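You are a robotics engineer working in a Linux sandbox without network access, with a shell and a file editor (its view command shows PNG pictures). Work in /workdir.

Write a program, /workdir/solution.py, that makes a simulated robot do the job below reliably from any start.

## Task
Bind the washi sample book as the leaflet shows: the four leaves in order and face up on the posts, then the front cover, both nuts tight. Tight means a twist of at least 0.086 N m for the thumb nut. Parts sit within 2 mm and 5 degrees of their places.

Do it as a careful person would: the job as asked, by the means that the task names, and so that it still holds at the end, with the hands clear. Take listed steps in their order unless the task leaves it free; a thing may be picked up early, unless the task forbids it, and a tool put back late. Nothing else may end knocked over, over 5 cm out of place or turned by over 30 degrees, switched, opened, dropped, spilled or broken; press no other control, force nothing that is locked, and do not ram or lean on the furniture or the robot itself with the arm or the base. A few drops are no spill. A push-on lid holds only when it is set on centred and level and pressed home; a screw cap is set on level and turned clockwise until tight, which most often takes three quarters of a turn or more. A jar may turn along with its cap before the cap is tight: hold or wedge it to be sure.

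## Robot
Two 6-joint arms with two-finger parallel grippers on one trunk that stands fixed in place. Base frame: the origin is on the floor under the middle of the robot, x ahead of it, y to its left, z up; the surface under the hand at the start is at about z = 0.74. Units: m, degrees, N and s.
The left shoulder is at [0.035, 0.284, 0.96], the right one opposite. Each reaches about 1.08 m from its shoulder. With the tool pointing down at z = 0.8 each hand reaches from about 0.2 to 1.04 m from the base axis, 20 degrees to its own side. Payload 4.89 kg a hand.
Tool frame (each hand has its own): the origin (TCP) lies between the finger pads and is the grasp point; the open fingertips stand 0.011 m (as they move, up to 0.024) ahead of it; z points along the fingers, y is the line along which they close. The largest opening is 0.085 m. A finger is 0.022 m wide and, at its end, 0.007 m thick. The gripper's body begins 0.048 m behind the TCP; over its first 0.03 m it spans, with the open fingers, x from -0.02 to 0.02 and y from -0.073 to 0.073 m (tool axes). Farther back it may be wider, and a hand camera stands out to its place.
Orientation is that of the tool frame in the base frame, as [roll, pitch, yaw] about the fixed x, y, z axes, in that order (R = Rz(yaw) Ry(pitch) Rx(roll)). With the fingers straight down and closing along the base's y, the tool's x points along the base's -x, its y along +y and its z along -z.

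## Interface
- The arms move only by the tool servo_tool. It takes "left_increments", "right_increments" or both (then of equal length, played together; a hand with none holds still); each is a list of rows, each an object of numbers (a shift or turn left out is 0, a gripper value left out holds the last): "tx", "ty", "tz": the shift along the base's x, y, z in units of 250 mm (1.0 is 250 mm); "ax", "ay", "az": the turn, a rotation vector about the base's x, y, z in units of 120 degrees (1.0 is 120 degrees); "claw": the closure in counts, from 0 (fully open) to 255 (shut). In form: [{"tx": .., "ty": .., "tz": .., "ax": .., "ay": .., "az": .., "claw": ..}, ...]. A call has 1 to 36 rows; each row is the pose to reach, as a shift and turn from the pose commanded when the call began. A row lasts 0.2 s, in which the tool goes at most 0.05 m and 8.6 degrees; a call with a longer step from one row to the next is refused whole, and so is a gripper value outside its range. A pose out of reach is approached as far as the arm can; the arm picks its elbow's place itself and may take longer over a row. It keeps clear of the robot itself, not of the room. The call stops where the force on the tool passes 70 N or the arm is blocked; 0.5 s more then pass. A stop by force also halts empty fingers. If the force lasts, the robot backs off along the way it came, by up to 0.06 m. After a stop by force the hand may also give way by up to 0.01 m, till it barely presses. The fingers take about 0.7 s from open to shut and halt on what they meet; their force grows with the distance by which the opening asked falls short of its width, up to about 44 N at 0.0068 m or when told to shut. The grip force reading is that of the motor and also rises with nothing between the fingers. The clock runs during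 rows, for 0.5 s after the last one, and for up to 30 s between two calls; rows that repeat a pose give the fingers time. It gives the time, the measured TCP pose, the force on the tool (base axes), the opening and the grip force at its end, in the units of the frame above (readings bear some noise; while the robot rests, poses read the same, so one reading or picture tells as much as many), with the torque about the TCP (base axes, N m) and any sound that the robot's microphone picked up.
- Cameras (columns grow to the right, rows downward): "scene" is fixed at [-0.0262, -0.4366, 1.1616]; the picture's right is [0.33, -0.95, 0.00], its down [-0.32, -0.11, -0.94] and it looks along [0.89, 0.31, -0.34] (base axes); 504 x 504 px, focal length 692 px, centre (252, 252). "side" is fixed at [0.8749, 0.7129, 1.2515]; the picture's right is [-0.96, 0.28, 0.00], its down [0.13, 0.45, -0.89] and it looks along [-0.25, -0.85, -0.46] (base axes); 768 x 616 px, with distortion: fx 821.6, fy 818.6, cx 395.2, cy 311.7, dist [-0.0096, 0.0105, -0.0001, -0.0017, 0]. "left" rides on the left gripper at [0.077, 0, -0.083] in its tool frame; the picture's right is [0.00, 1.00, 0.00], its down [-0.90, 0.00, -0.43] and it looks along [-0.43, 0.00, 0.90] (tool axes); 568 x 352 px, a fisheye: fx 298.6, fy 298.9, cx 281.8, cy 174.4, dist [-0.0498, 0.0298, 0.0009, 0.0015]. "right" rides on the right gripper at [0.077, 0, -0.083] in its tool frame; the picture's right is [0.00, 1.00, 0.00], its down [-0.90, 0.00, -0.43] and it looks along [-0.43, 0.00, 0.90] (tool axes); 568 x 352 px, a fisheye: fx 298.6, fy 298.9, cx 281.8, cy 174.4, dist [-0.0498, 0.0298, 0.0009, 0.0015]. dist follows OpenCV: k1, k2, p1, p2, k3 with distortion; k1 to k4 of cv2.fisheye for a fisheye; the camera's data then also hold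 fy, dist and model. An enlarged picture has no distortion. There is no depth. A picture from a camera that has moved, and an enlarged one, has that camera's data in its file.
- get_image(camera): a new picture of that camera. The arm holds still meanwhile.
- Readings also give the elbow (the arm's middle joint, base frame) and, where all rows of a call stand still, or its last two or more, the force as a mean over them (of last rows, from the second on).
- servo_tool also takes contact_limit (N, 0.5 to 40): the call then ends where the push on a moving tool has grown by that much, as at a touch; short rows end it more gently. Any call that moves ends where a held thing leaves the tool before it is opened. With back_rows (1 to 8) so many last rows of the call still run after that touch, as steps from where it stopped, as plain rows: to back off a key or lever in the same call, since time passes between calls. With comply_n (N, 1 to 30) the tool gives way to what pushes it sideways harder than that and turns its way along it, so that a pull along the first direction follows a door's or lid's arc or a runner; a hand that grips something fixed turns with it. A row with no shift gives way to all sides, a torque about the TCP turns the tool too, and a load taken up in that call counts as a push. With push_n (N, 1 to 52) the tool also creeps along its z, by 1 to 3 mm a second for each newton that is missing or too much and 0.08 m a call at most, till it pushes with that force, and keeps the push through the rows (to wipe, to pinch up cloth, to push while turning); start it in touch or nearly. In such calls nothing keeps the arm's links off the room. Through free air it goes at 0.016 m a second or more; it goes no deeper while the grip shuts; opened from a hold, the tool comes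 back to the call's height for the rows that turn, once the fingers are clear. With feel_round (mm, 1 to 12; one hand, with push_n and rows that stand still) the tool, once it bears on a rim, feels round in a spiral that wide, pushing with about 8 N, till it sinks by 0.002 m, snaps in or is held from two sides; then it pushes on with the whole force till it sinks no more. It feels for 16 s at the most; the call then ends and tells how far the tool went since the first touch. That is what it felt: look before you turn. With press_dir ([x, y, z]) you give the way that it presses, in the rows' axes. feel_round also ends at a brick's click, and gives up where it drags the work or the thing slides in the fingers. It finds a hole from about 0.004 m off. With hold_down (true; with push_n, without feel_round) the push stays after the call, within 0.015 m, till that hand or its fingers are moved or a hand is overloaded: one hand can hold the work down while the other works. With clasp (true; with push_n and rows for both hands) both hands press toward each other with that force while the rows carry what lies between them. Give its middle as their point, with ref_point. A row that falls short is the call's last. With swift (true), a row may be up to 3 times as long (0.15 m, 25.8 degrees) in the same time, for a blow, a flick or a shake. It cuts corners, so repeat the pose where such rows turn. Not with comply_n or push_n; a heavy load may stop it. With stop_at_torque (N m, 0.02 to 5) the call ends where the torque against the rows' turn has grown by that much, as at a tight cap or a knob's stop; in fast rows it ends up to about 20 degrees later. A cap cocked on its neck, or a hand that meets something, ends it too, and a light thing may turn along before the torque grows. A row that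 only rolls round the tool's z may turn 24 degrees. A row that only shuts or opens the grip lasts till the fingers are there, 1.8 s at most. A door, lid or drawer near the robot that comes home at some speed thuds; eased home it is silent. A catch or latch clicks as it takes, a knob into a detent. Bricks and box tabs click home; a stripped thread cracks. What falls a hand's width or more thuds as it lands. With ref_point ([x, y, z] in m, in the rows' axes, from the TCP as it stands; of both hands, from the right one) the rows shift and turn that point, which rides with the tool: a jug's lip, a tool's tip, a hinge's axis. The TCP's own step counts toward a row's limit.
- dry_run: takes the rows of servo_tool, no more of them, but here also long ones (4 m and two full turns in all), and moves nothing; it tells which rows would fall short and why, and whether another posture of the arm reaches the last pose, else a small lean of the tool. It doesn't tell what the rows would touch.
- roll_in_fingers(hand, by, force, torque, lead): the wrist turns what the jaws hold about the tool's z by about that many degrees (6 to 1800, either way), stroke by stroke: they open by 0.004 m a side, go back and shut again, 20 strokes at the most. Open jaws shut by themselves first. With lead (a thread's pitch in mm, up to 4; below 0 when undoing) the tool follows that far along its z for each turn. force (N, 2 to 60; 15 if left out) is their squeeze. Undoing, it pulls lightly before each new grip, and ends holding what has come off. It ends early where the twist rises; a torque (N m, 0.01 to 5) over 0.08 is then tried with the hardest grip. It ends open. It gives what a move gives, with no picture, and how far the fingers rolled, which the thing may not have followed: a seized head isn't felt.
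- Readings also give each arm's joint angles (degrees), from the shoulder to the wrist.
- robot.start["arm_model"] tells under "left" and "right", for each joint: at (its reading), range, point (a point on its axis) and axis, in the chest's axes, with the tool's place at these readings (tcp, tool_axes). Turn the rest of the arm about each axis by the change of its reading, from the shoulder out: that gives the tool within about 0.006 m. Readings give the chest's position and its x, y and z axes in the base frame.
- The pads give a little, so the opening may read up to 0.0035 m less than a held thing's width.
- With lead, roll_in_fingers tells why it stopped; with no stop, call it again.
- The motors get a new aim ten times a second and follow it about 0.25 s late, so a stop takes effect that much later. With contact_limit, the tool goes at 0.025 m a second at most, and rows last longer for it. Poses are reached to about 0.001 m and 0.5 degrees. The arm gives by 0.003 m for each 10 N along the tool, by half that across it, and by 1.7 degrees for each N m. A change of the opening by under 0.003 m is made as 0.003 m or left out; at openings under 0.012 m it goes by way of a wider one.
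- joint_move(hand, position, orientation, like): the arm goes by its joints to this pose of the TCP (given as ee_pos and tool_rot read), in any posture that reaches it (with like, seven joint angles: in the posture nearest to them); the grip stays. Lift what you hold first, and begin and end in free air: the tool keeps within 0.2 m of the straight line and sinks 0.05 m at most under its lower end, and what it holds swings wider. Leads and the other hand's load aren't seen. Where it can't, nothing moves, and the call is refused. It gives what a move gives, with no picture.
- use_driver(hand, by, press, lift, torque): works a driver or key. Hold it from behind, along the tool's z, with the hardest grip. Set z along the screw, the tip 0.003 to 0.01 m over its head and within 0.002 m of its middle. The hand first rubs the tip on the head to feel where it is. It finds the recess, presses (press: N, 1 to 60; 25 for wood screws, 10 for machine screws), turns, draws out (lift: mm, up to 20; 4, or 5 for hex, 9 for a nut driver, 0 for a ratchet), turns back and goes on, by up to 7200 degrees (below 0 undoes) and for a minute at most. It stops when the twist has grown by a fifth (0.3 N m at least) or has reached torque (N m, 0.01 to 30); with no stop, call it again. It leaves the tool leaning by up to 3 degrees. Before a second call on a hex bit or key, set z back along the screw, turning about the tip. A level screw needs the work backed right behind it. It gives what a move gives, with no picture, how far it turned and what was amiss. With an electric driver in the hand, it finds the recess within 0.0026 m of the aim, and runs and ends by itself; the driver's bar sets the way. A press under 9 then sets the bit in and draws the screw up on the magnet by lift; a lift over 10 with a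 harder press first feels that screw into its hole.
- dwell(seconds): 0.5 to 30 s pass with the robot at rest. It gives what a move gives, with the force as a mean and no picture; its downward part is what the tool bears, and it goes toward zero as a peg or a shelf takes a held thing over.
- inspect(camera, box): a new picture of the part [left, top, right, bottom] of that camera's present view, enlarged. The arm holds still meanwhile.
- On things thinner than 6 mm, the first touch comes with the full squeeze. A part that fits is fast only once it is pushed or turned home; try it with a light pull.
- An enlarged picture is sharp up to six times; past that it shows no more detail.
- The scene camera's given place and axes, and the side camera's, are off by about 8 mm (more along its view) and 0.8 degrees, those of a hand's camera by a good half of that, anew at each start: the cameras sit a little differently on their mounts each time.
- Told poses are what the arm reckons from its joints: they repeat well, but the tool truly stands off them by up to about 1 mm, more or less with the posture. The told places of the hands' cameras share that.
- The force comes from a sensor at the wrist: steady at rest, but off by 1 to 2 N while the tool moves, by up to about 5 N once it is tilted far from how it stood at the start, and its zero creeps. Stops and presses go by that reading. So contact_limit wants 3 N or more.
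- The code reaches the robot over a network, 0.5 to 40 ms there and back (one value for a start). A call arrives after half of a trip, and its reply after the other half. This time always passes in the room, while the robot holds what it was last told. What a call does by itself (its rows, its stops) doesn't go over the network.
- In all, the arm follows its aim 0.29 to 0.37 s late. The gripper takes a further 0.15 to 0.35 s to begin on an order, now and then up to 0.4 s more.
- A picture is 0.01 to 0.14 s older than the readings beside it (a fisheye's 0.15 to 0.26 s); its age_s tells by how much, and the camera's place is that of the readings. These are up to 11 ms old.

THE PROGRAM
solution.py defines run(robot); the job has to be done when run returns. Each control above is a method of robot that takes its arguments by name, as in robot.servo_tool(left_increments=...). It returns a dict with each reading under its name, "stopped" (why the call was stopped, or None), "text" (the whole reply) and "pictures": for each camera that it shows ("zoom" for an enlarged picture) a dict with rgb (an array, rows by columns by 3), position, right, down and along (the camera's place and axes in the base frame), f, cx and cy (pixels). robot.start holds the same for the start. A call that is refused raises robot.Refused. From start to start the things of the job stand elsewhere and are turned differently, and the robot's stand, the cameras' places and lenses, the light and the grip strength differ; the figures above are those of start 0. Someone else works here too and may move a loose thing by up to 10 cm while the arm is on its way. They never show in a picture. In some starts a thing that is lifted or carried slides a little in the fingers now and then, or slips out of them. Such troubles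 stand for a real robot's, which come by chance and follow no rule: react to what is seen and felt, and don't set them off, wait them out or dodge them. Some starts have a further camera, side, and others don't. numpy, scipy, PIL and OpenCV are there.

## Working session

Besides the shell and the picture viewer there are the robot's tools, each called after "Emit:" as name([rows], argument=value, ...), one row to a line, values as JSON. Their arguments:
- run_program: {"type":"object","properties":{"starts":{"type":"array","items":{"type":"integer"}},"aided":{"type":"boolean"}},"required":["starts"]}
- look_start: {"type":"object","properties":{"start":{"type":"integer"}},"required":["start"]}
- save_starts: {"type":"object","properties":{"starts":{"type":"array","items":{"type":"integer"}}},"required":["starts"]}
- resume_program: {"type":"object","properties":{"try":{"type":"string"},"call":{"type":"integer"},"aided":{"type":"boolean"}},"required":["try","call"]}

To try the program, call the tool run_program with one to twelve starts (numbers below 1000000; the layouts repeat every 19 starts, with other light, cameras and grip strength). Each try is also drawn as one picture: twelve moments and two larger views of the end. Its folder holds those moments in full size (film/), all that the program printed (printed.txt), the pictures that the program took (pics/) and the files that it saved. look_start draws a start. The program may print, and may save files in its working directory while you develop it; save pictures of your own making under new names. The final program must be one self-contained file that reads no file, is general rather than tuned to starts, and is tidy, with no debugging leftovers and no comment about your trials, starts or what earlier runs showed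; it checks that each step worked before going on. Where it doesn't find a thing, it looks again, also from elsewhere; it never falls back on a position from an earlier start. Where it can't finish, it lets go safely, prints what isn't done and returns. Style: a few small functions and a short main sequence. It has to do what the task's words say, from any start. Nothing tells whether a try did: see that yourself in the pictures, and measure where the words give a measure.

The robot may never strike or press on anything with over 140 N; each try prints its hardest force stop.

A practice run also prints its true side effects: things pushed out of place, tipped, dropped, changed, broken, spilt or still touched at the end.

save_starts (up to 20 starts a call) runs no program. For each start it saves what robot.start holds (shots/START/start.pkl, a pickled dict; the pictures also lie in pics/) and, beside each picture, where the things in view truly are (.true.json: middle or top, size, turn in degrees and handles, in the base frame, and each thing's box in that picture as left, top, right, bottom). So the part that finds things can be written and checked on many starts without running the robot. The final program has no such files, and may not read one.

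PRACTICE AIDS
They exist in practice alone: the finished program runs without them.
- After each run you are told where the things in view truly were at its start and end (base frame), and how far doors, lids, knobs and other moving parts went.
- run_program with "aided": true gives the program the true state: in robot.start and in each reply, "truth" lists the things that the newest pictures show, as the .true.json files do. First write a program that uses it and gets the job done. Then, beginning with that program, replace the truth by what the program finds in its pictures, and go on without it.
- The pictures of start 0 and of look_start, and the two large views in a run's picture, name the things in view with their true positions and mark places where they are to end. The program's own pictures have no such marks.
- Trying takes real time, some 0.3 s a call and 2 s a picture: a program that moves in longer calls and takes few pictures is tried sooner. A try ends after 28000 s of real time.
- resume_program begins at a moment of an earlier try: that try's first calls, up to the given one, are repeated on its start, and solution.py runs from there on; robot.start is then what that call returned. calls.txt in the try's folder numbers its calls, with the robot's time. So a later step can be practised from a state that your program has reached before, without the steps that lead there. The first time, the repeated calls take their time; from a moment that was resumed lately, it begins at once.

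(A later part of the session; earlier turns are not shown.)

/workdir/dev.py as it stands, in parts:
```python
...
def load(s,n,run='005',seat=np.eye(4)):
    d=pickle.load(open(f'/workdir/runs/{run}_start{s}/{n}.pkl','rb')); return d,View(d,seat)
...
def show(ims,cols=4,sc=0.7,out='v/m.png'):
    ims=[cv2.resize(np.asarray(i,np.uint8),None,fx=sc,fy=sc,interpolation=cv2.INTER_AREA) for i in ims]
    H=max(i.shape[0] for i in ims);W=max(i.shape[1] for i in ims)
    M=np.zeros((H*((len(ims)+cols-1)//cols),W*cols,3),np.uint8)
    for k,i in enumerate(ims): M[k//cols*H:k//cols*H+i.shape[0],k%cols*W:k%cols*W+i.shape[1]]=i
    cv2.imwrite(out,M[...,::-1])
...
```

```bash
cd /workdir && for f in dev.py pv.py xr.py x2.py x1.py lay.py cat.py t4.py t5.py; do echo "=== $f"; cat $f; done; ls runs; cat runs/006_start1/log.txt | head -120
```

```text
=== dev.py
import pickle,time,glob,os,sys
for f in ('a_base','b_parts','b_view','c_vision'): exec(open(f'/workdir/src/{f}.py').read())
np.set_printoptions(precision=2,suppress=True,linewidth=200)
PARTS={'back':BACK,'blue':BLUE,'green':GREEN,'yellow':YELLOW,'pink':PINK,'front':FRONT,'thumb':NUT}
def load(s,n,run='005',seat=np.eye(4)):
    d=pickle.load(open(f'/workdir/runs/{run}_start{s}/{n}.pkl','rb')); return d,View(d,seat)
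def tpose(t):
    k=t['name'].split()[0]
    z={'back':.751}.get(k,t['foot_top_z'][1])
    return frame([*t['centre'][:2],z],t['yaw'])@frame((0,0.004*(k not in('front','thumb')),0))
def overlay(v,P,pose,img=None,col=(255,0,0)):
    img=np.ascontiguousarray(v.picture['rgb']).copy() if img is None else img
    for p in v.project(apply(pose,P.points)):
        if np.all(abs(p)<5000): cv2.circle(img,tuple(np.round(p*16).astype(int).tolist()),14,col,-1,cv2.LINE_AA,4)
    return img
def show(ims,cols=4,sc=0.7,out='v/m.png'):
    ims=[cv2.resize(np.asarray(i,np.uint8),None,fx=sc,fy=sc,interpolation=cv2.INTER_AREA) for i in ims]
    H=max(i.shape[0] for i in ims);W=max(i.shape[1] for i in ims)
    M=np.zeros((H*((len(ims)+cols-1)//cols),W*cols,3),np.uint8)
    for k,i in enumerate(ims): M[k//cols*H:k//cols*H+i.shape[0],k%cols*W:k%cols*W+i.shape[1]]=i
    cv2.imwrite(out,M[...,::-1])
def L(f):
    d=pickle.load(open(sorted(glob.glob(f'/workdir/runs/{f}*.pkl'))[0],'rb')); return d,View(d,d['seat'])
def fmt(p): return "(%.1f %.1f %.1f yaw %.2f tilt %.2f)" % (*(p[:3, 3] / MM), heading(p), tilt(p))
def crop(v,tip,found=None,half=7*MM,step=0.06*MM,r=1.5*MM):
    i=np.clip(v.plan(frame(tip),half,step),0,255).astype(np.uint8)
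    if found is not None:
        c=(found-tip)[:2]/step+len(i)//2
        cv2.circle(i,tuple(np.round(c*16).astype(int).tolist()),int(r/step*16),(255,0,0),1,cv2.LINE_AA,4)
    return i
=== pv.py
import sys,glob,pickle
from dev import *
# pv.py run cols scale pattern...
run,cols,sc=sys.argv[1],int(sys.argv[2]),float(sys.argv[3])
fs=sorted(set(f for p in sys.argv[4:] for f in glob.glob(f'runs/{run}/p*{p}*.pkl')))
ims=[]
for f in fs:
    i=np.ascontiguousarray(pickle.load(open(f,'rb'))['rgb']).copy()
    cv2.putText(i,f.split('/')[1].split('_')[1][5:]+' '+f.split('/')[-1][:-4],(5,22),0,0.7,(255,255,255),2); ims.append(i)
show(ims,cols,sc)
=== xr.py
def resumed(robot):
    import glob
    for s in ('left','right'):
        robot.start.setdefault("pictures",{})[s]=robot.get_image(camera=s)["pictures"][s]
    desk=Desk(robot)
    desk.hands['left'].seat=screw(np.r_[np.array([-2.94,0.16,-1.24])*MM,np.radians([0.12,0.06,0.04])])
    desk.hands['right'].seat=screw(np.r_[np.array([-3.19,3.0,-11.04])*MM,np.radians([0.03,0.09,0.05])])
    desk.book=frame((0.6865,0.0435,0.7515),-109.0); desk.mat=0.7485; desk.bound=[BACK,*LEAFLET_ORDER]
    return desk
def st(h,tag): log(tag,h.reply['time'],fmt(h.pose),'F',h.force,'T',h.torque,'gap',h.gap,h.reply[h.side+'_grip_force'])
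=== x2.py
def resumed(robot):
    import glob
    for s in ('left','right'):
        robot.start.setdefault("pictures",{})[s]=robot.get_image(camera=s)["pictures"][s]
    desk=Desk(robot)
    desk.hands['left'].seat=screw(np.r_[np.array([-2.94,0.16,-1.24])*MM,np.radians([0.12,0.06,0.04])])
    desk.hands['right'].seat=screw(np.r_[np.array([-3.19,3.0,-11.04])*MM,np.radians([0.03,0.09,0.05])])
    desk.book=frame((0.6865,0.0435,0.7515),-109.0); desk.mat=0.7485; desk.bound=[BACK,*LEAFLET_ORDER]
    return desk
def st(h,tag): log(tag,h.reply['time'],fmt(h.pose),'F',h.force,'T',h.torque,'gap',h.gap,h.reply[h.side+'_grip_force'])
def run(robot):
    desk=Desk(robot); h=desk.hands['left']
    def tail(): 
        t=h.reply['text']; log('   stopped=',h.reply['stopped'],'|',t[t.index('chest axes'):].split('\n')[1:], [k for k in h.reply if not k.startswith(('left_','right_'))])
    h.move(downward((0.9,0.4,1.0),180),rest=1); st(h,'a'); tail()
    h.move(downward((1.02,0.4,1.0),180),rest=1); st(h,'b'); tail()
    h.aim=h.pose
    h.move(frame((-.1,0,0))@h.aim,rest=1); st(h,'c'); tail()
    h.move(downward((0.7,-0.1,1.05),180),rest=1); st(h,'d'); tail()
    h.move(downward((0.67,-0.25,1.05),180),rest=1); st(h,'e'); tail()
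    h.aim=h.pose
    h.move(downward((0.6,0.3,1.05),180),rest=1); st(h,'f'); tail()
    b=h.posture(h.aim)[1]
    h.move(downward((0.6,0.3,1.05),b+180+165),rest=1); st(h,'g'); tail(); log(h.reply['left_joint angles'])
    a=h.aim
    t=h.reply['time']; h.play([a@frame(yaw=23.5*k) for k in range(1,15)]); st(h,'roll %.1f'%(h.reply['time']-t)); tail(); log(h.reply['left_joint angles'])
    t=h.reply['time']; h.play([h.aim@frame(yaw=-23.5*k) for k in range(1,15)],20*MM); st(h,'roll %.1f'%(h.reply['time']-t)); tail(); log(h.reply['left_joint angles'])
    t=h.reply['time']; h.play([h.aim],0); st(h,'shut %.1f'%(h.reply['time']-t)); tail()
    t=h.reply['time']; h.play([h.aim],28*MM); st(h,'open %.1f'%(h.reply['time']-t)); tail()
    t=h.reply['time']; h.play([h.aim@frame(yaw=-5*k) for k in range(1,7)]); st(h,'over %.1f'%(h.reply['time']-t)); tail(); log(h.reply['left_joint angles'])
=== x1.py
def run(robot):
    desk = Desk(robot)
    for h in desk.hands.values():
        P=downward((0.68,0.04,0.82),230)
        desk.travel(h,P)
        def rep(tag):
            e=h.pose[:3,3]-P[:3,3]; c=h.aim[:3,3]-P[:3,3]
            log(tag,'cmd',c/MM,'err',(e-c)/MM,'rot',Rotation.from_matrix(h.pose[:3,:3]@h.aim[:3,:3].T).as_rotvec(degrees=True),h.reply[h.side+'_joint angles'])
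        rep('arrive')
        for k in range(2): h.move(h.aim,rest=3); rep('hold')
        for ax in (0,1):
            for d in [.3]*4+[-.3]*4+[1,1,-1,-1,3,-3,6,-6]:
                v=np.zeros(3); v[ax]=d*MM
                h.move(frame(v)@h.aim,rest=1); rep('step %d %.1f'%(ax,d))
        for k in range(3):
            h.move(lifted(P,.02),rest=1); rep('up')
            for j in range(5): h.move(lifted(h.aim,-.004),pace=2*MM,rest=1); rep('down')
=== lay.py
import json,pickle,glob,sys,numpy as np
def things(s):
    T={}
    for f in glob.glob(f'shots/{s}/pics/*.true.json'):
        for t in json.load(open(f))['things']:
            T[(t['name'],tuple(t['centre']))]=t
    return list(T.values())
if __name__=='__main__':
  for s in range(19):
    T=things(s); m=[t for t in T if 'mat' in t['name']][0]
    a=np.radians(m['yaw']); R=np.array([[np.cos(a),-np.sin(a)],[np.sin(a),np.cos(a)]])
    out=f'{s:2d} '
    for t in sorted(T,key=lambda t:t['name']):
        if t['name'] in('back cover','sample book leaflet','thumb nut'):
            uv=R.T@(np.array(t['centre'][:2])-m['centre'][:2])
            out+='%s (%.3f %.3f %4d) '%(t['name'][:5],*uv,(t['yaw']-m['yaw']+180)%360-180)
    for n in ('yellow','blue','back'):
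        c=np.array([t for t in T if t['name'].startswith(n)][0]['centre'][:2])
        out+=' %s L%.3f R%.3f'%(n,np.linalg.norm(c-[.06,.42]),np.linalg.norm(c-[.06,-.42]))
    print(out)
=== cat.py
import sys,numpy as np
from PIL import Image
# usage: cat.py out cols scale files...
out,cols,sc=sys.argv[1],int(sys.argv[2]),float(sys.argv[3])
ims=[Image.open(f).convert('RGB') for f in sys.argv[4:]]
ims=[i.resize((int(i.width*sc),int(i.height*sc)),Image.LANCZOS) if sc!=1 else i for i in ims]
W=max(i.width for i in ims);H=max(i.height for i in ims)
rows=(len(ims)+cols-1)//cols
M=Image.new('RGB',(W*cols,H*rows))
for k,i in enumerate(ims): M.paste(i,(k%cols*W,k//cols*H))
M.save(out)
=== t4.py
from dev import *
def L(f):
    d=pickle.load(open(glob.glob(f'runs/{f}*.pkl')[0],'rb')); return d,View(d,d['seat'])
post=np.array([716.63,81.04,769.77])*MM
ims=[]
for n in ('p005','p006'):
    d,v=L('008_start1/'+n)
    ims.append(v.plan(frame(post,161),8*MM,0.025*MM))
# side plane
d,v=L('008_start1/p006'); ims.append(v.plan(frame(post,161)@frame((0,0,-.003),0,90),8*MM,0.025*MM))
d,v=L('008_start1/p001'); ims.append(v.plan(frame((.5026,-.0287,.7595)),12*MM,0.0375*MM))
d,v=L('008_start1/p002'); ims.append(v.plan(frame((.5026,-.0287,.7595)),12*MM,0.0375*MM))
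d,v=L('008_start1/p006'); ims.append(v.plan(d['tool']@frame((0,0,.0159)),12*MM,0.0375*MM))
for i,st in zip(ims,[.025]*3+[.0375]*3):
    n=len(i)
    for k in range(-12,13):
        p=int(round(n//2+k/st))
        cv2.line(i,(p,0),(p,8),(255,0,0),1); cv2.line(i,(0,p),(8,p),(255,0,0),1)
        cv2.line(i,(p,n//2-3),(p,n//2+3),(0,0,255),1); cv2.line(i,(n//2-3,p),(n//2+3,p),(0,0,255),1)
show(ims,3,1)
=== t5.py
from dev import *
ims=[]
B={'left':frame((.6852,.0424,.7501),-108.55),'right':frame((.6864,.0430,.7515),-109.09)}
for k,n0 in enumerate((10,16,22,28,34)):
    for j,nm in ((0,'beside'),(1,'near'),(3,'down'),(4,'after')):
        d,v=L('006_start1/p%03d'%(n0+j)); b=B[d['side']]; o='%d %6s'%(k,nm)
        for hole in HOLES[::-1]:
            tip=apply(b,hole+[0,0,POST_HEIGHT])
            t0=time.time(); p,m=find_post(v,tip,{'down':4,'after':7}.get(nm,7)*MM)
            im=crop(v,tip,p); cv2.putText(im,'%.2f'%m,(3,15),0,.55,(255,255,255),1); ims.append(im)
            o+='  %s m %.2f'%(apply(inverse(b),p)[:2]/MM-hole[:2]/MM,m)
        print(o,'%.2f'%(time.time()-t0))
show(ims,8,1)
for n,g in (('p001',frame((.5026,-.0287,.7595))),('p002',frame((.5026,-.0287,.7595))),('p003',0),('p006',0),('p007',0),('p008',0)):
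    d,v=L('008_start1/'+n)
    T=np.eye(4)
    if np.ndim(g)==0: T=d['tool']; g=T@frame((0,0,.0159),0,0,180)
    for fr in (dict(rise=1e-6,lean=1e-6),dict(lean=1e-6),dict(lean=0.05)):
        p,sh=find_nut(v,g,**fr); print(n,fmt(inverse(T)@p),sh)
002_start0
003_start0
004_start0
005_start0
005_start1
005_start10
005_start2
005_start6
005_start7
006_start1
007_start1
008_start1
009_start1
010_start1
011_start1
012_start1
013_start1
014_start1
  pic 1 survey 5.4
spot back cover [('(679.0 45.9 751.0 yaw 70.00 tilt 0.00)', 0.94), ('(928.9 114.4 751.0 yaw 45.00 tilt 0.00)', 0.69), ('(500.4 -280.2 751.0 yaw -45.00 tilt 0.00)', 0.67), ('(330.7 -123.2 751.0 yaw 135.00 tilt 0.00)', 0.64)]
  pic 2 cal 10.3
  measure back cover (687.8 41.4 749.3 yaw -108.54 tilt 0.30) [1. 1. 1. 1.]
  posts 0.80405694 0.02866433
  pic 3 cal 14.2
  measure back cover (686.6 44.6 749.1 yaw -108.60 tilt 0.18) [0.87 1.   0.89 0.96]
  posts 0.9999987 0.008307053
  pic 4 cal 18.0
  measure back cover (675.5 46.8 749.0 yaw 71.45 tilt 0.12) [1. 1. 1. 1.]
  posts 0.918816 0.041240033
calib left [-2.94  0.55 -2.05] [0.12 0.06 0.04] (685.1 42.2 751.0 yaw -108.55 tilt 0.00) [0.12 0.22 0.54]
   STOP left 22.6 stopped in row 12 (left hand): the force on the tool changed by as much as was asked; the commanded pose now lies on the row's line, as far along as the tool got off [-0.58  0.02 11.1 ] F [0.2 0.5 1. ]
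calib left [-2.94  0.16 -1.24] [0.12 0.06 0.04] (685.1 42.2 750.1 yaw -108.55 tilt 0.00) [0.12 0.22 0.54]
  pic 5 survey 31.9
spot back cover [('(684.9 41.0 750.1 yaw -110.00 tilt 0.00)', 0.93), ('(929.6 112.5 750.1 yaw 45.00 tilt 0.00)', 0.79), ('(1015.4 228.8 750.1 yaw -10.00 tilt 0.00)', 0.64), ('(552.0 -120.9 750.1 yaw 45.00 tilt 0.00)', 0.66)]
  pic 6 cal 36.7
  measure back cover (690.0 42.9 740.3 yaw -109.05 tilt 0.16) [0.93 1.   0.82 1.  ]
  posts 0.7056803 0.06931651
  pic 7 cal 40.6
  measure back cover (687.0 46.3 740.1 yaw -109.09 tilt 0.10) [0.91 0.94 1.   0.79]
  posts 0.9999989 0.012602086
  pic 8 cal 44.5
  measure back cover (683.1 44.0 740.3 yaw -109.07 tilt 0.02) [0.97 1.   1.   0.96]
  posts 0.99797887 0.05628059
calib right [-3.2   2.4  -9.77] [0.03 0.09 0.05] (686.4 42.8 750.1 yaw -109.09 tilt 0.00) [0.1  0.19 0.33]
   STOP right 49.3 stopped in row 10 (right hand): the force on the tool changed by as much as was asked; the commanded pose now lies on the row's line, as far along as the tool got off [-0.05  0.09 13.4 ] F [-0.1  0.4  0.7]
calib right [ -3.19   3.   -11.04] [0.03 0.09 0.05] (686.4 42.8 751.5 yaw -109.09 tilt 0.00) [0.1  0.19 0.33]
spot blue leaf [('(857.4 167.6 760.5 yaw -135.00 tilt 0.00)', 0.88), ('(828.2 -249.9 760.5 yaw 25.00 tilt 0.00)', 0.5)]
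plan blue leaf left 0 0 0.9071366867917793
  pic 9 pick 61.4
  measure blue leaf (858.3 174.1 763.3 yaw -133.02 tilt 0.21) [1.   1.   1.   1.   0.92 1.  ]
gripped 0.05 [0.  0.2 0.3] 19.3
  pic 10 beside 72.4
held (-0.6 0.7 15.9 yaw -0.04 tilt 0.29) [0.86 0.84 1.   1.   1.   0.75]
book (686.4 42.8 751.5 yaw -109.09 tilt 0.00) -> (685.2 42.4 749.8 yaw -108.48 tilt 0.02) [0.9  0.58 1.   0.25]
  pic 11 near 74.5
   settle [-0.26 -0.1  -0.37] [ 0.15 -0.04 -0.08]
   settle [-0.99  0.87 -0.16] [ 0.05 -0.04  0.32]
   settle [ 0.24  0.15 -0.27] [-0.16  0.46 -0.18]
  pic 12 over 78.8
lowered [0.3 0.6 0.4] [-0.09  0.05  0.  ]
  pic 13 down 82.3
  pic 14 after 86.5
after (-0.7 0.3 0.3 yaw 0.04 tilt 0.06) [1.   0.81 1.   1.   0.75 0.67]
spot green leaf [('(615.6 -184.5 760.5 yaw -135.00 tilt 0.00)', 0.83), ('(674.4 38.4 760.5 yaw 70.00 tilt 0.00)', 0.54), ('(551.1 -122.6 760.5 yaw 50.00 tilt 0.00)', 0.51), ('(918.9 106.1 760.5 yaw -135.00 tilt 0.00)', 0.51)]
plan green leaf right 0 0 0.845562296331645
  pic 15 pick 96.9
  measure green leaf (615.2 -189.1 764.4 yaw -138.49 tilt 0.08) [1.   0.98 1.   1.   1.   1.  ]
gripped 0.05 [-0.1  0.2  0.7] 18.4
  pic 16 beside 107.9
held (13.0 0.4 16.0 yaw -0.22 tilt 0.24) [0.86 0.84 1.   1.   1.   1.  ]
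book (685.2 42.4 749.8 yaw -108.48 tilt 0.00) -> (686.6 43.2 751.5 yaw -108.94 tilt 0.02) [0.88 0.72 1.   0.29 0.75 0.75]
  pic 17 near 110.0
   settle [-0.06  0.5  -0.45] [ 0.17  0.19 -0.13]
   settle [0.13 0.12 0.75] [-0.33 -0.11 -0.14]
   settle [ 0.5  -0.64 -0.46] [0.17 0.19 0.37]
  pic 18 over 114.4
lowered [ 0.  -0.2  0.4] [0.03 0.   0.03]
  pic 19 down 117.7
  pic 20 after 121.9
after (0.8 -0.3 0.3 yaw -0.49 tilt 0.27) [0.87 1.   1.   1.   0.67 0.67]
spot yellow leaf [('(674.4 38.4 760.5 yaw 70.00 tilt 0.00)', 0.81), ('(918.9 106.1 760.5 yaw -135.00 tilt 0.00)', 0.81), ('(552.0 -125.1 760.5 yaw -135.00 tilt 0.00)', 0.64), ('(794.7 233.1 760.5 yaw -130.00 tilt 0.00)', 0.63)]
plan yellow leaf left 0 0 0.9973501656668099
  pic 21 pick 133.7
  measure yellow leaf (922.1 110.6 763.1 yaw -136.99 tilt 0.06) [1.   1.   1.   1.   0.92 1.  ]
gripped 0.05 [-0.1  0.7  0.3] 19.0
  pic 22 beside 145.1
held (-13.5 0.4 17.6 yaw -0.16 tilt 2.96) [0.86 0.72 1.   1.   1.   0.42]
book (686.6 43.2 751.5 yaw -108.94 tilt 0.00) -> (684.9 41.9 750.4 yaw -108.90 tilt 0.02) [0.84 0.5  1.   0.   0.67 0.5 ]
  pic 23 near 147.2
   settle [-0.48  0.27 -0.61] [-0.04 -0.06  0.34]
   settle [-0.49  0.4   0.39] [-0.07 -0.06 -0.15]
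   settle [-0.59  0.43  0.39] [-0.07 -0.06 -0.15]
  pic 24 over 151.5
lowered [-0.4  0.7  0.1] [-0.12 -0.06  0.01]
  pic 25 down 154.6
  pic 26 after 159.2
after (-1.2 -0.4 0.3 yaw 0.22 tilt 0.38) [0.93 1.   1.   1.   0.67 0.58]
spot pink leaf [('(793.8 231.3 760.5 yaw -135.00 tilt 0.00)', 0.86), ('(675.4 41.2 760.5 yaw 70.00 tilt 0.00)', 0.7), ('(919.8 106.3 760.5 yaw -140.00 tilt 0.00)', 0.66), ('(554.1 -123.0 760.5 yaw 45.00 tilt 0.00)', 0.65)]
plan pink leaf left 0 0 0.809388528807581
  pic 27 pick 163.9
  measure pink leaf (794.8 237.9 763.1 yaw -131.95 tilt 0.09) [1.   1.   1.   1.   0.92 1.  ]
gripped 0.05 [0.4 0.8 0.9] 19.0
  pic 28 beside 175.2
held (-0.3 0.5 15.8 yaw -0.22 tilt 0.22) [0.86 0.84 1.   1.   1.   0.83]
book (684.9 41.9 750.4 yaw -108.90 tilt 0.00) -> (684.8 43.6 750.6 yaw -108.63 tilt 0.02) [0.88 0.59 1.   0.   0.67 0.58]
  pic 29 near 177.3
   settle [-1.08  0.02 -0.45] [-0.02 -0.13 -0.04]
   settle [-0.22  0.68 -0.35] [-0.02 -0.13 -0.04]
   settle [ 0.51 -0.3   0.65] [-0.22  0.38  0.46]
  pic 30 over 181.7
   STOP left 183.6 stopped in row 7 (left hand): the force on the tool changed by as much as was asked; the commanded pose now lies on the row's line, as far along as the tool got off [ 0.9  -1.31  5.8 ] F [0.2 0.6 0.1]
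lowered [0.2 0.6 0.1] [-0.1   0.05  0.  ]
  pic 31 down 183.6
  pic 32 after 187.8
after (0.0 0.8 0.3 yaw -0.25 tilt 0.31) [1.   0.94 1.   1.   0.75 0.75]
spot front cover [('(554.1 -123.0 760.5 yaw -135.00 tilt 0.00)', 0.85), ('(674.4 38.4 760.5 yaw -110.00 tilt 0.00)', 0.75), ('(918.9 106.1 760.5 yaw -135.00 tilt 0.00)', 0.67), ('(794.7 233.1 760.5 yaw -130.00 tilt 0.00)', 0.66)]
plan front cover left 0 0 0.7801697475202638
  pic 33 pick 192.2
  measure front cover (550.6 -126.0 763.7 yaw -132.96 tilt 0.07) [0.93 0.88 1.   1.   0.92 0.92]
gripped 0.05 [0.1 0.4 0.6] 19.2
  pic 34 beside 203.8
held (-0.2 0.5 17.0 yaw -0.21 tilt 0.40) [0.86 0.87 1.   1.   1.   1.  ]
book (684.8 43.6 750.6 yaw -108.63 tilt 0.00) -> (685.6 43.4 750.2 yaw -108.82 tilt 0.01) [0.93 0.69 1.   0.   0.75 0.58]
  pic 35 near 205.9
   settle [ 0.01 -0.87 -0.39] [0.05 0.11 0.04]
   settle [-0.25  0.16  0.82] [0.05 0.11 0.04]
   settle [ 0.5   0.54 -0.48] [0.05 0.11 0.04]
  pic 36 over 210.3
lowered [ 0.3  0.6 -0.1] [-0.08  0.05  0.03]
  pic 37 down 213.2
  pic 38 after 217.4
after (0.2 -0.4 -0.4 yaw -0.45 tilt 0.12) [1.   0.88 1.   1.   0.42 0.58]
```

View /workdir/start0/pics/000_side.png

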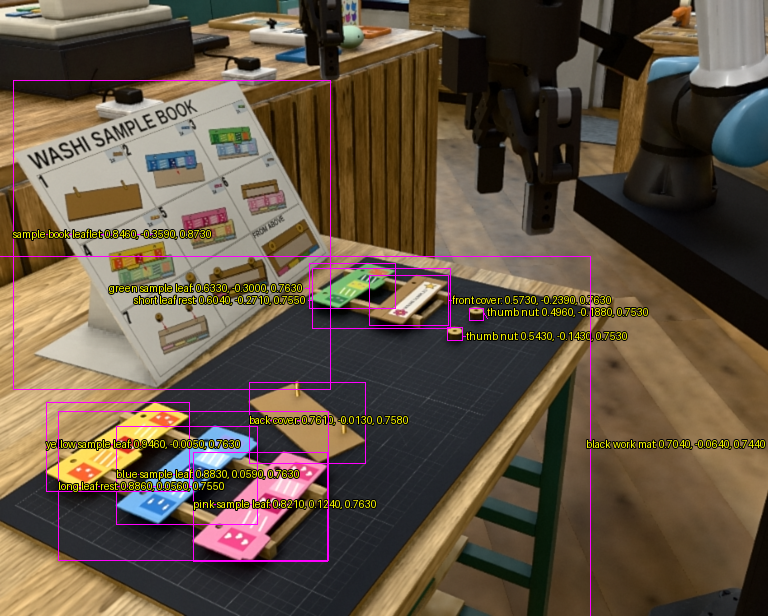

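View /workdir/start0/pics/000_left.png

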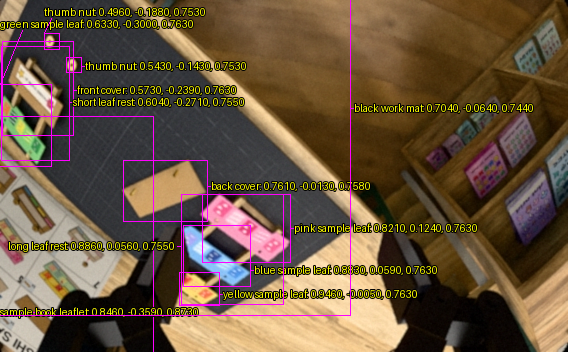

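```bash
cd /workdir && python3 pv.py 006_start1 3 0.6 p009 p010 p011 p013 p014 p028 p029 p031 p038 2>&1 | tail -3; python3 - <<'E'
from dev import *
import sys
fs=sorted(glob.glob('runs/006_start1/p0*.pkl'))
sel=[fs[i-1] for i in (9,10,11,13,14,28,29,31,38)]
show([pickle.load(open(f,'rb'))['rgb'] for f in sel],3,0.6)
E
python3 lay.py; cat runs/008_start1/log.txt | head -60
```

```text
  File "/workdir/dev.py", line 18, in show
    H=max(i.shape[0] for i in ims);W=max(i.shape[1] for i in ims)
ValueError: max() iterable argument is empty
 0 back  (-0.076 0.003 -112) sampl (0.103 0.311    5) thumb (0.171 -0.055    0) thumb (0.236 -0.055    0)  yellow L0.983 R0.978 blue L0.899 R0.952 back L0.824 R0.811
 1 back  (0.003 0.007   26) sampl (0.097 0.313    0) thumb (0.182 -0.069    4) thumb (0.252 -0.059  104)  yellow L0.913 R1.012 blue L0.833 R0.996 back L0.727 R0.776
 2 back  (-0.011 0.003  128) sampl (0.025 0.315   -3) thumb (0.158 -0.066  161) thumb (0.207 -0.059  -63)  yellow L0.893 R0.950 blue L0.809 R0.931 back L0.717 R0.724
 3 back  (-0.059 0.020  -58) sampl (0.027 0.322   -4) thumb (0.198 -0.058   52) thumb (0.253 -0.041  -92)  yellow L0.986 R0.979 blue L0.902 R0.952 back L0.842 R0.798
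 4 back  (-0.016 0.021  131) sampl (0.011 0.344   -3) thumb (0.148 -0.069 -120) thumb (0.235 -0.054    0)  yellow L0.953 R1.027 blue L0.872 R1.007 back L0.787 R0.809
 5 back  (-0.000 0.016    0) sampl (0.071 0.323   -1) thumb (0.151 -0.074  178) thumb (0.235 -0.055    0)  yellow L0.912 R0.998 blue L0.830 R0.980 back L0.738 R0.765
 6 back  (-0.015 0.021  -19) sampl (0.011 0.294    0) thumb (0.183 -0.066   52) thumb (0.235 -0.055    0)  yellow L0.923 R0.916 blue L0.837 R0.892 back L0.779 R0.693
 7 back  (-0.041 0.014  -80) sampl (0.087 0.309   -4) thumb (0.170 -0.055    0) thumb (0.252 -0.062 -180)  yellow L0.889 R1.037 blue L0.811 R1.024 back L0.715 R0.849
 8 back  (-0.000 0.016    0) sampl (-0.019 0.307    1) thumb (0.177 -0.074  -92) thumb (0.218 -0.066 -128)  yellow L0.898 R0.989 blue L0.817 R0.972 back L0.729 R0.756
 9 back  (0.000 0.016    0) sampl (-0.054 0.326    5) thumb (0.170 -0.055    0) thumb (0.235 -0.055    0)  yellow L0.882 R0.943 blue L0.798 R0.924 back L0.722 R0.709
10 back  (-0.013 0.036  142) sampl (0.129 0.296   -1) thumb (0.170 -0.054    0) thumb (0.235 -0.053    0)  yellow L0.889 R0.967 blue L0.806 R0.949 back L0.744 R0.750
11 back  (-0.051 0.008  -86) sampl (-0.091 0.332   -8) thumb (0.170 -0.054    0) thumb (0.212 -0.047  171)  yellow L0.907 R0.881 blue L0.821 R0.858 back L0.759 R0.691
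12 back  (0.000 0.016    0) sampl (0.045 0.306    4) thumb (0.151 -0.055 -157) thumb (0.202 -0.038  152)  yellow L0.986 R0.979 blue L0.902 R0.952 back L0.828 R0.740
13 back  (-0.008 -0.003  -61) sampl (0.049 0.315   -6) thumb (0.152 -0.073  138) thumb (0.235 -0.056    0)  yellow L0.917 R0.922 blue L0.831 R0.897 back L0.748 R0.686
14 back  (-0.008 0.014  127) sampl (-0.018 0.328   12) thumb (0.157 -0.045 -176) thumb (0.206 -0.056  -15)  yellow L0.933 R1.047 blue L0.855 R1.030 back L0.751 R0.823
15 back  (-0.001 0.016    0) sampl (-0.059 0.328    6) thumb (0.170 -0.054    0) thumb (0.221 -0.038   -1)  yellow L0.891 R0.965 blue L0.808 R0.947 back L0.724 R0.732
16 back  (-0.025 0.016 -168) sampl (-0.064 0.327   -9) thumb (0.170 -0.055    0) thumb (0.204 -0.070   45)  yellow L0.923 R0.916 blue L0.837 R0.892 back L0.775 R0.702
17 back  (-0.023 0.029   10) sampl (-0.025 0.296    2) thumb (0.170 -0.055    0) thumb (0.224 -0.042   62)  yellow L0.912 R0.998 blue L0.830 R0.980 back L0.757 R0.790
18 back  (-0.014 0.006  151) thumb (0.170 -0.054    0) thumb (0.209 -0.073   20)  yellow L0.939 R0.963 blue L0.855 R0.940 back L0.770 R0.738
  pic 1 nut 225.6
nut (502.6 -28.7 759.5 yaw 3.36 tilt 0.00) [0.6 1. ]
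nut free (502.3 -28.6 762.6 yaw 3.36 tilt 0.00) [1. 1.]
  pic 2 nut2 227.8
nut obl (500.9 -28.3 762.2 yaw 3.36 tilt 0.00) [0.75 1.  ]
grip 232.6 (502.7 -28.8 775.4 yaw 161.00 tilt 0.14) F [-0.3 -0.6  0.4] T [ 0.11 -0.05  0.03] gap 0.0175 18.6
  pic 3 inhand 235.1
in hand (0.1 0.1 15.9 yaw 157.64 tilt 0.14) (1.2 -0.3 14.5 yaw 157.60 tilt 0.76) [0.4  0.42]
  pic 4 book 238.2
front (686.3 44.1 762.8 yaw -109.84 tilt 0.00) [1.   0.88 1.   1.   0.83 0.5 ]
post [716.63  81.04 769.77]
  pic 5 post 238.2
  pic 6 both 240.3
  pic 7 over 241.7
over 241.7 (717.4 81.1 800.7 yaw 161.00 tilt 0.14) F [-0.4 -1.1 -0.3] T [ 0.14 -0.07  0.03] gap 0.0175 18.3
P (716.6 81.0 796.7 yaw 161.00 tilt 0.00)
   STOP right 244.7 stopped in row 13 (right hand): the force on the tool changed by as much as was asked; the commanded pose now lies on the row's line, as far along as the tool got off [ 0.27 -0.14  3.53] F [-0.3 -0.1  0.5]
down 244.7 (716.9 80.9 794.2 yaw 161.00 tilt 0.20) F [-0.3 -0.1  0.5] T [ 0.   -0.04  0.02] gap 0.0175 18.8
rest 246.0 (716.9 80.9 794.2 yaw 161.00 tilt 0.22) F [-0.4 -0.1  0.3] T [ 0.01 -0.05  0.03] gap 0.0175 18.6
  pic 8 down 246.0
time: 275.9
left_ee_pos: [0.4193, 0.4004, 1.0203]
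left_tool_rot: [179.9, 0.0, 179.8]
left_contact_force: [0.3, 0.4, -0.1]
left_mean force: [0.2, 0.37, -0.06]
left_torque: [-0.05, 0.03, 0.0]
left_finger_gap: 0.0621
left_grip_force: 0.1
left_joint angles: [-18.7, -20.1, 0.0, 124.4, 104.4, 90.1, -18.9]
left_elbow: [-0.076, 0.3669, 1.3589]
right_ee_pos: [0.7176, 0.0802, 0.7941]
right_tool_rot: [179.7, 0.3, 160.8]
right_contact_force: [-1.1, -0.5, -0.6]
right_mean force: [-0.88, -0.37, -0.72]
right_torque: [0.06, -0.15, 0.02]
right_finger_gap: 0.0275
right_grip_force: 0.1
right_joint angles: [27.9, 56.6, 0.0, 57.2, 114.3, 90.0, 47.1]
right_elbow: [0.3699, -0.248, 1.1939]
chest position: [0.0002, -0.0001, 0.9601]
chest axes: [[1.0, 0.0, 0.0], [0.0, 1.0, 0.0], [0.0, 0.0, 1.0]]
fingers rolled: 360.0
strokes: 4
{'stopped': None, 'time': 275.9, 'left_ee_pos': [0.4193, 0.4004, 1.0203], 'left_tool_rot': [179.9, 0.0, 179.8], 'left_contact_force': [0.3, 0.4, -0.1], 'left_mean force': [0.2, 0.37, -0.06], 'left_torque': [-0.05, 0.03, 0.0], 'left_finger_gap': 0.0621, 'left_grip_force': 0.1, 'left_joint angles': [-18.7, -20.1, 0.0, 124.4, 104.4, 90.1, -18.9], 'left_elbow': [-0.076, 0.3669, 1.3589], 'right_ee_pos': [0.7176, 0.0802, 0.7941], 'right_tool_rot': [179.7, 0.3, 160.8], 'right_contact_force': [-1.1, -0.5, -0.6], 'right_mean force': [-0.88, -0.37, -0.72], 'right_torque': [0.06, -0.15, 0.02], 'right_finger_gap': 0.0275, 'right_grip_force': 0.1, 'right_joint angles': [27.9, 56.6, 0.0, 57.2, 114.3, 90.0, 47.1], 'right_elbow': [0.3699, -0.248, 1.1939], 'chest position': [0.0002, -0.0001, 0.9601], 'chest axes': [[1.0, 0.0, 0.0], [0.0, 1.0, 0.0], [0.0, 0.0, 1.0]], 'fingers rolled': 360.0, 'strokes': 4}
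rolled 275.9 (717.6 80.2 794.1 yaw 160.80 tilt 0.42) F [-1.1 -0.5 -0.6] T [ 0.06 -0.15  0.02] gap 0.0275 0.1
  pic 9 rolled 277.2
```

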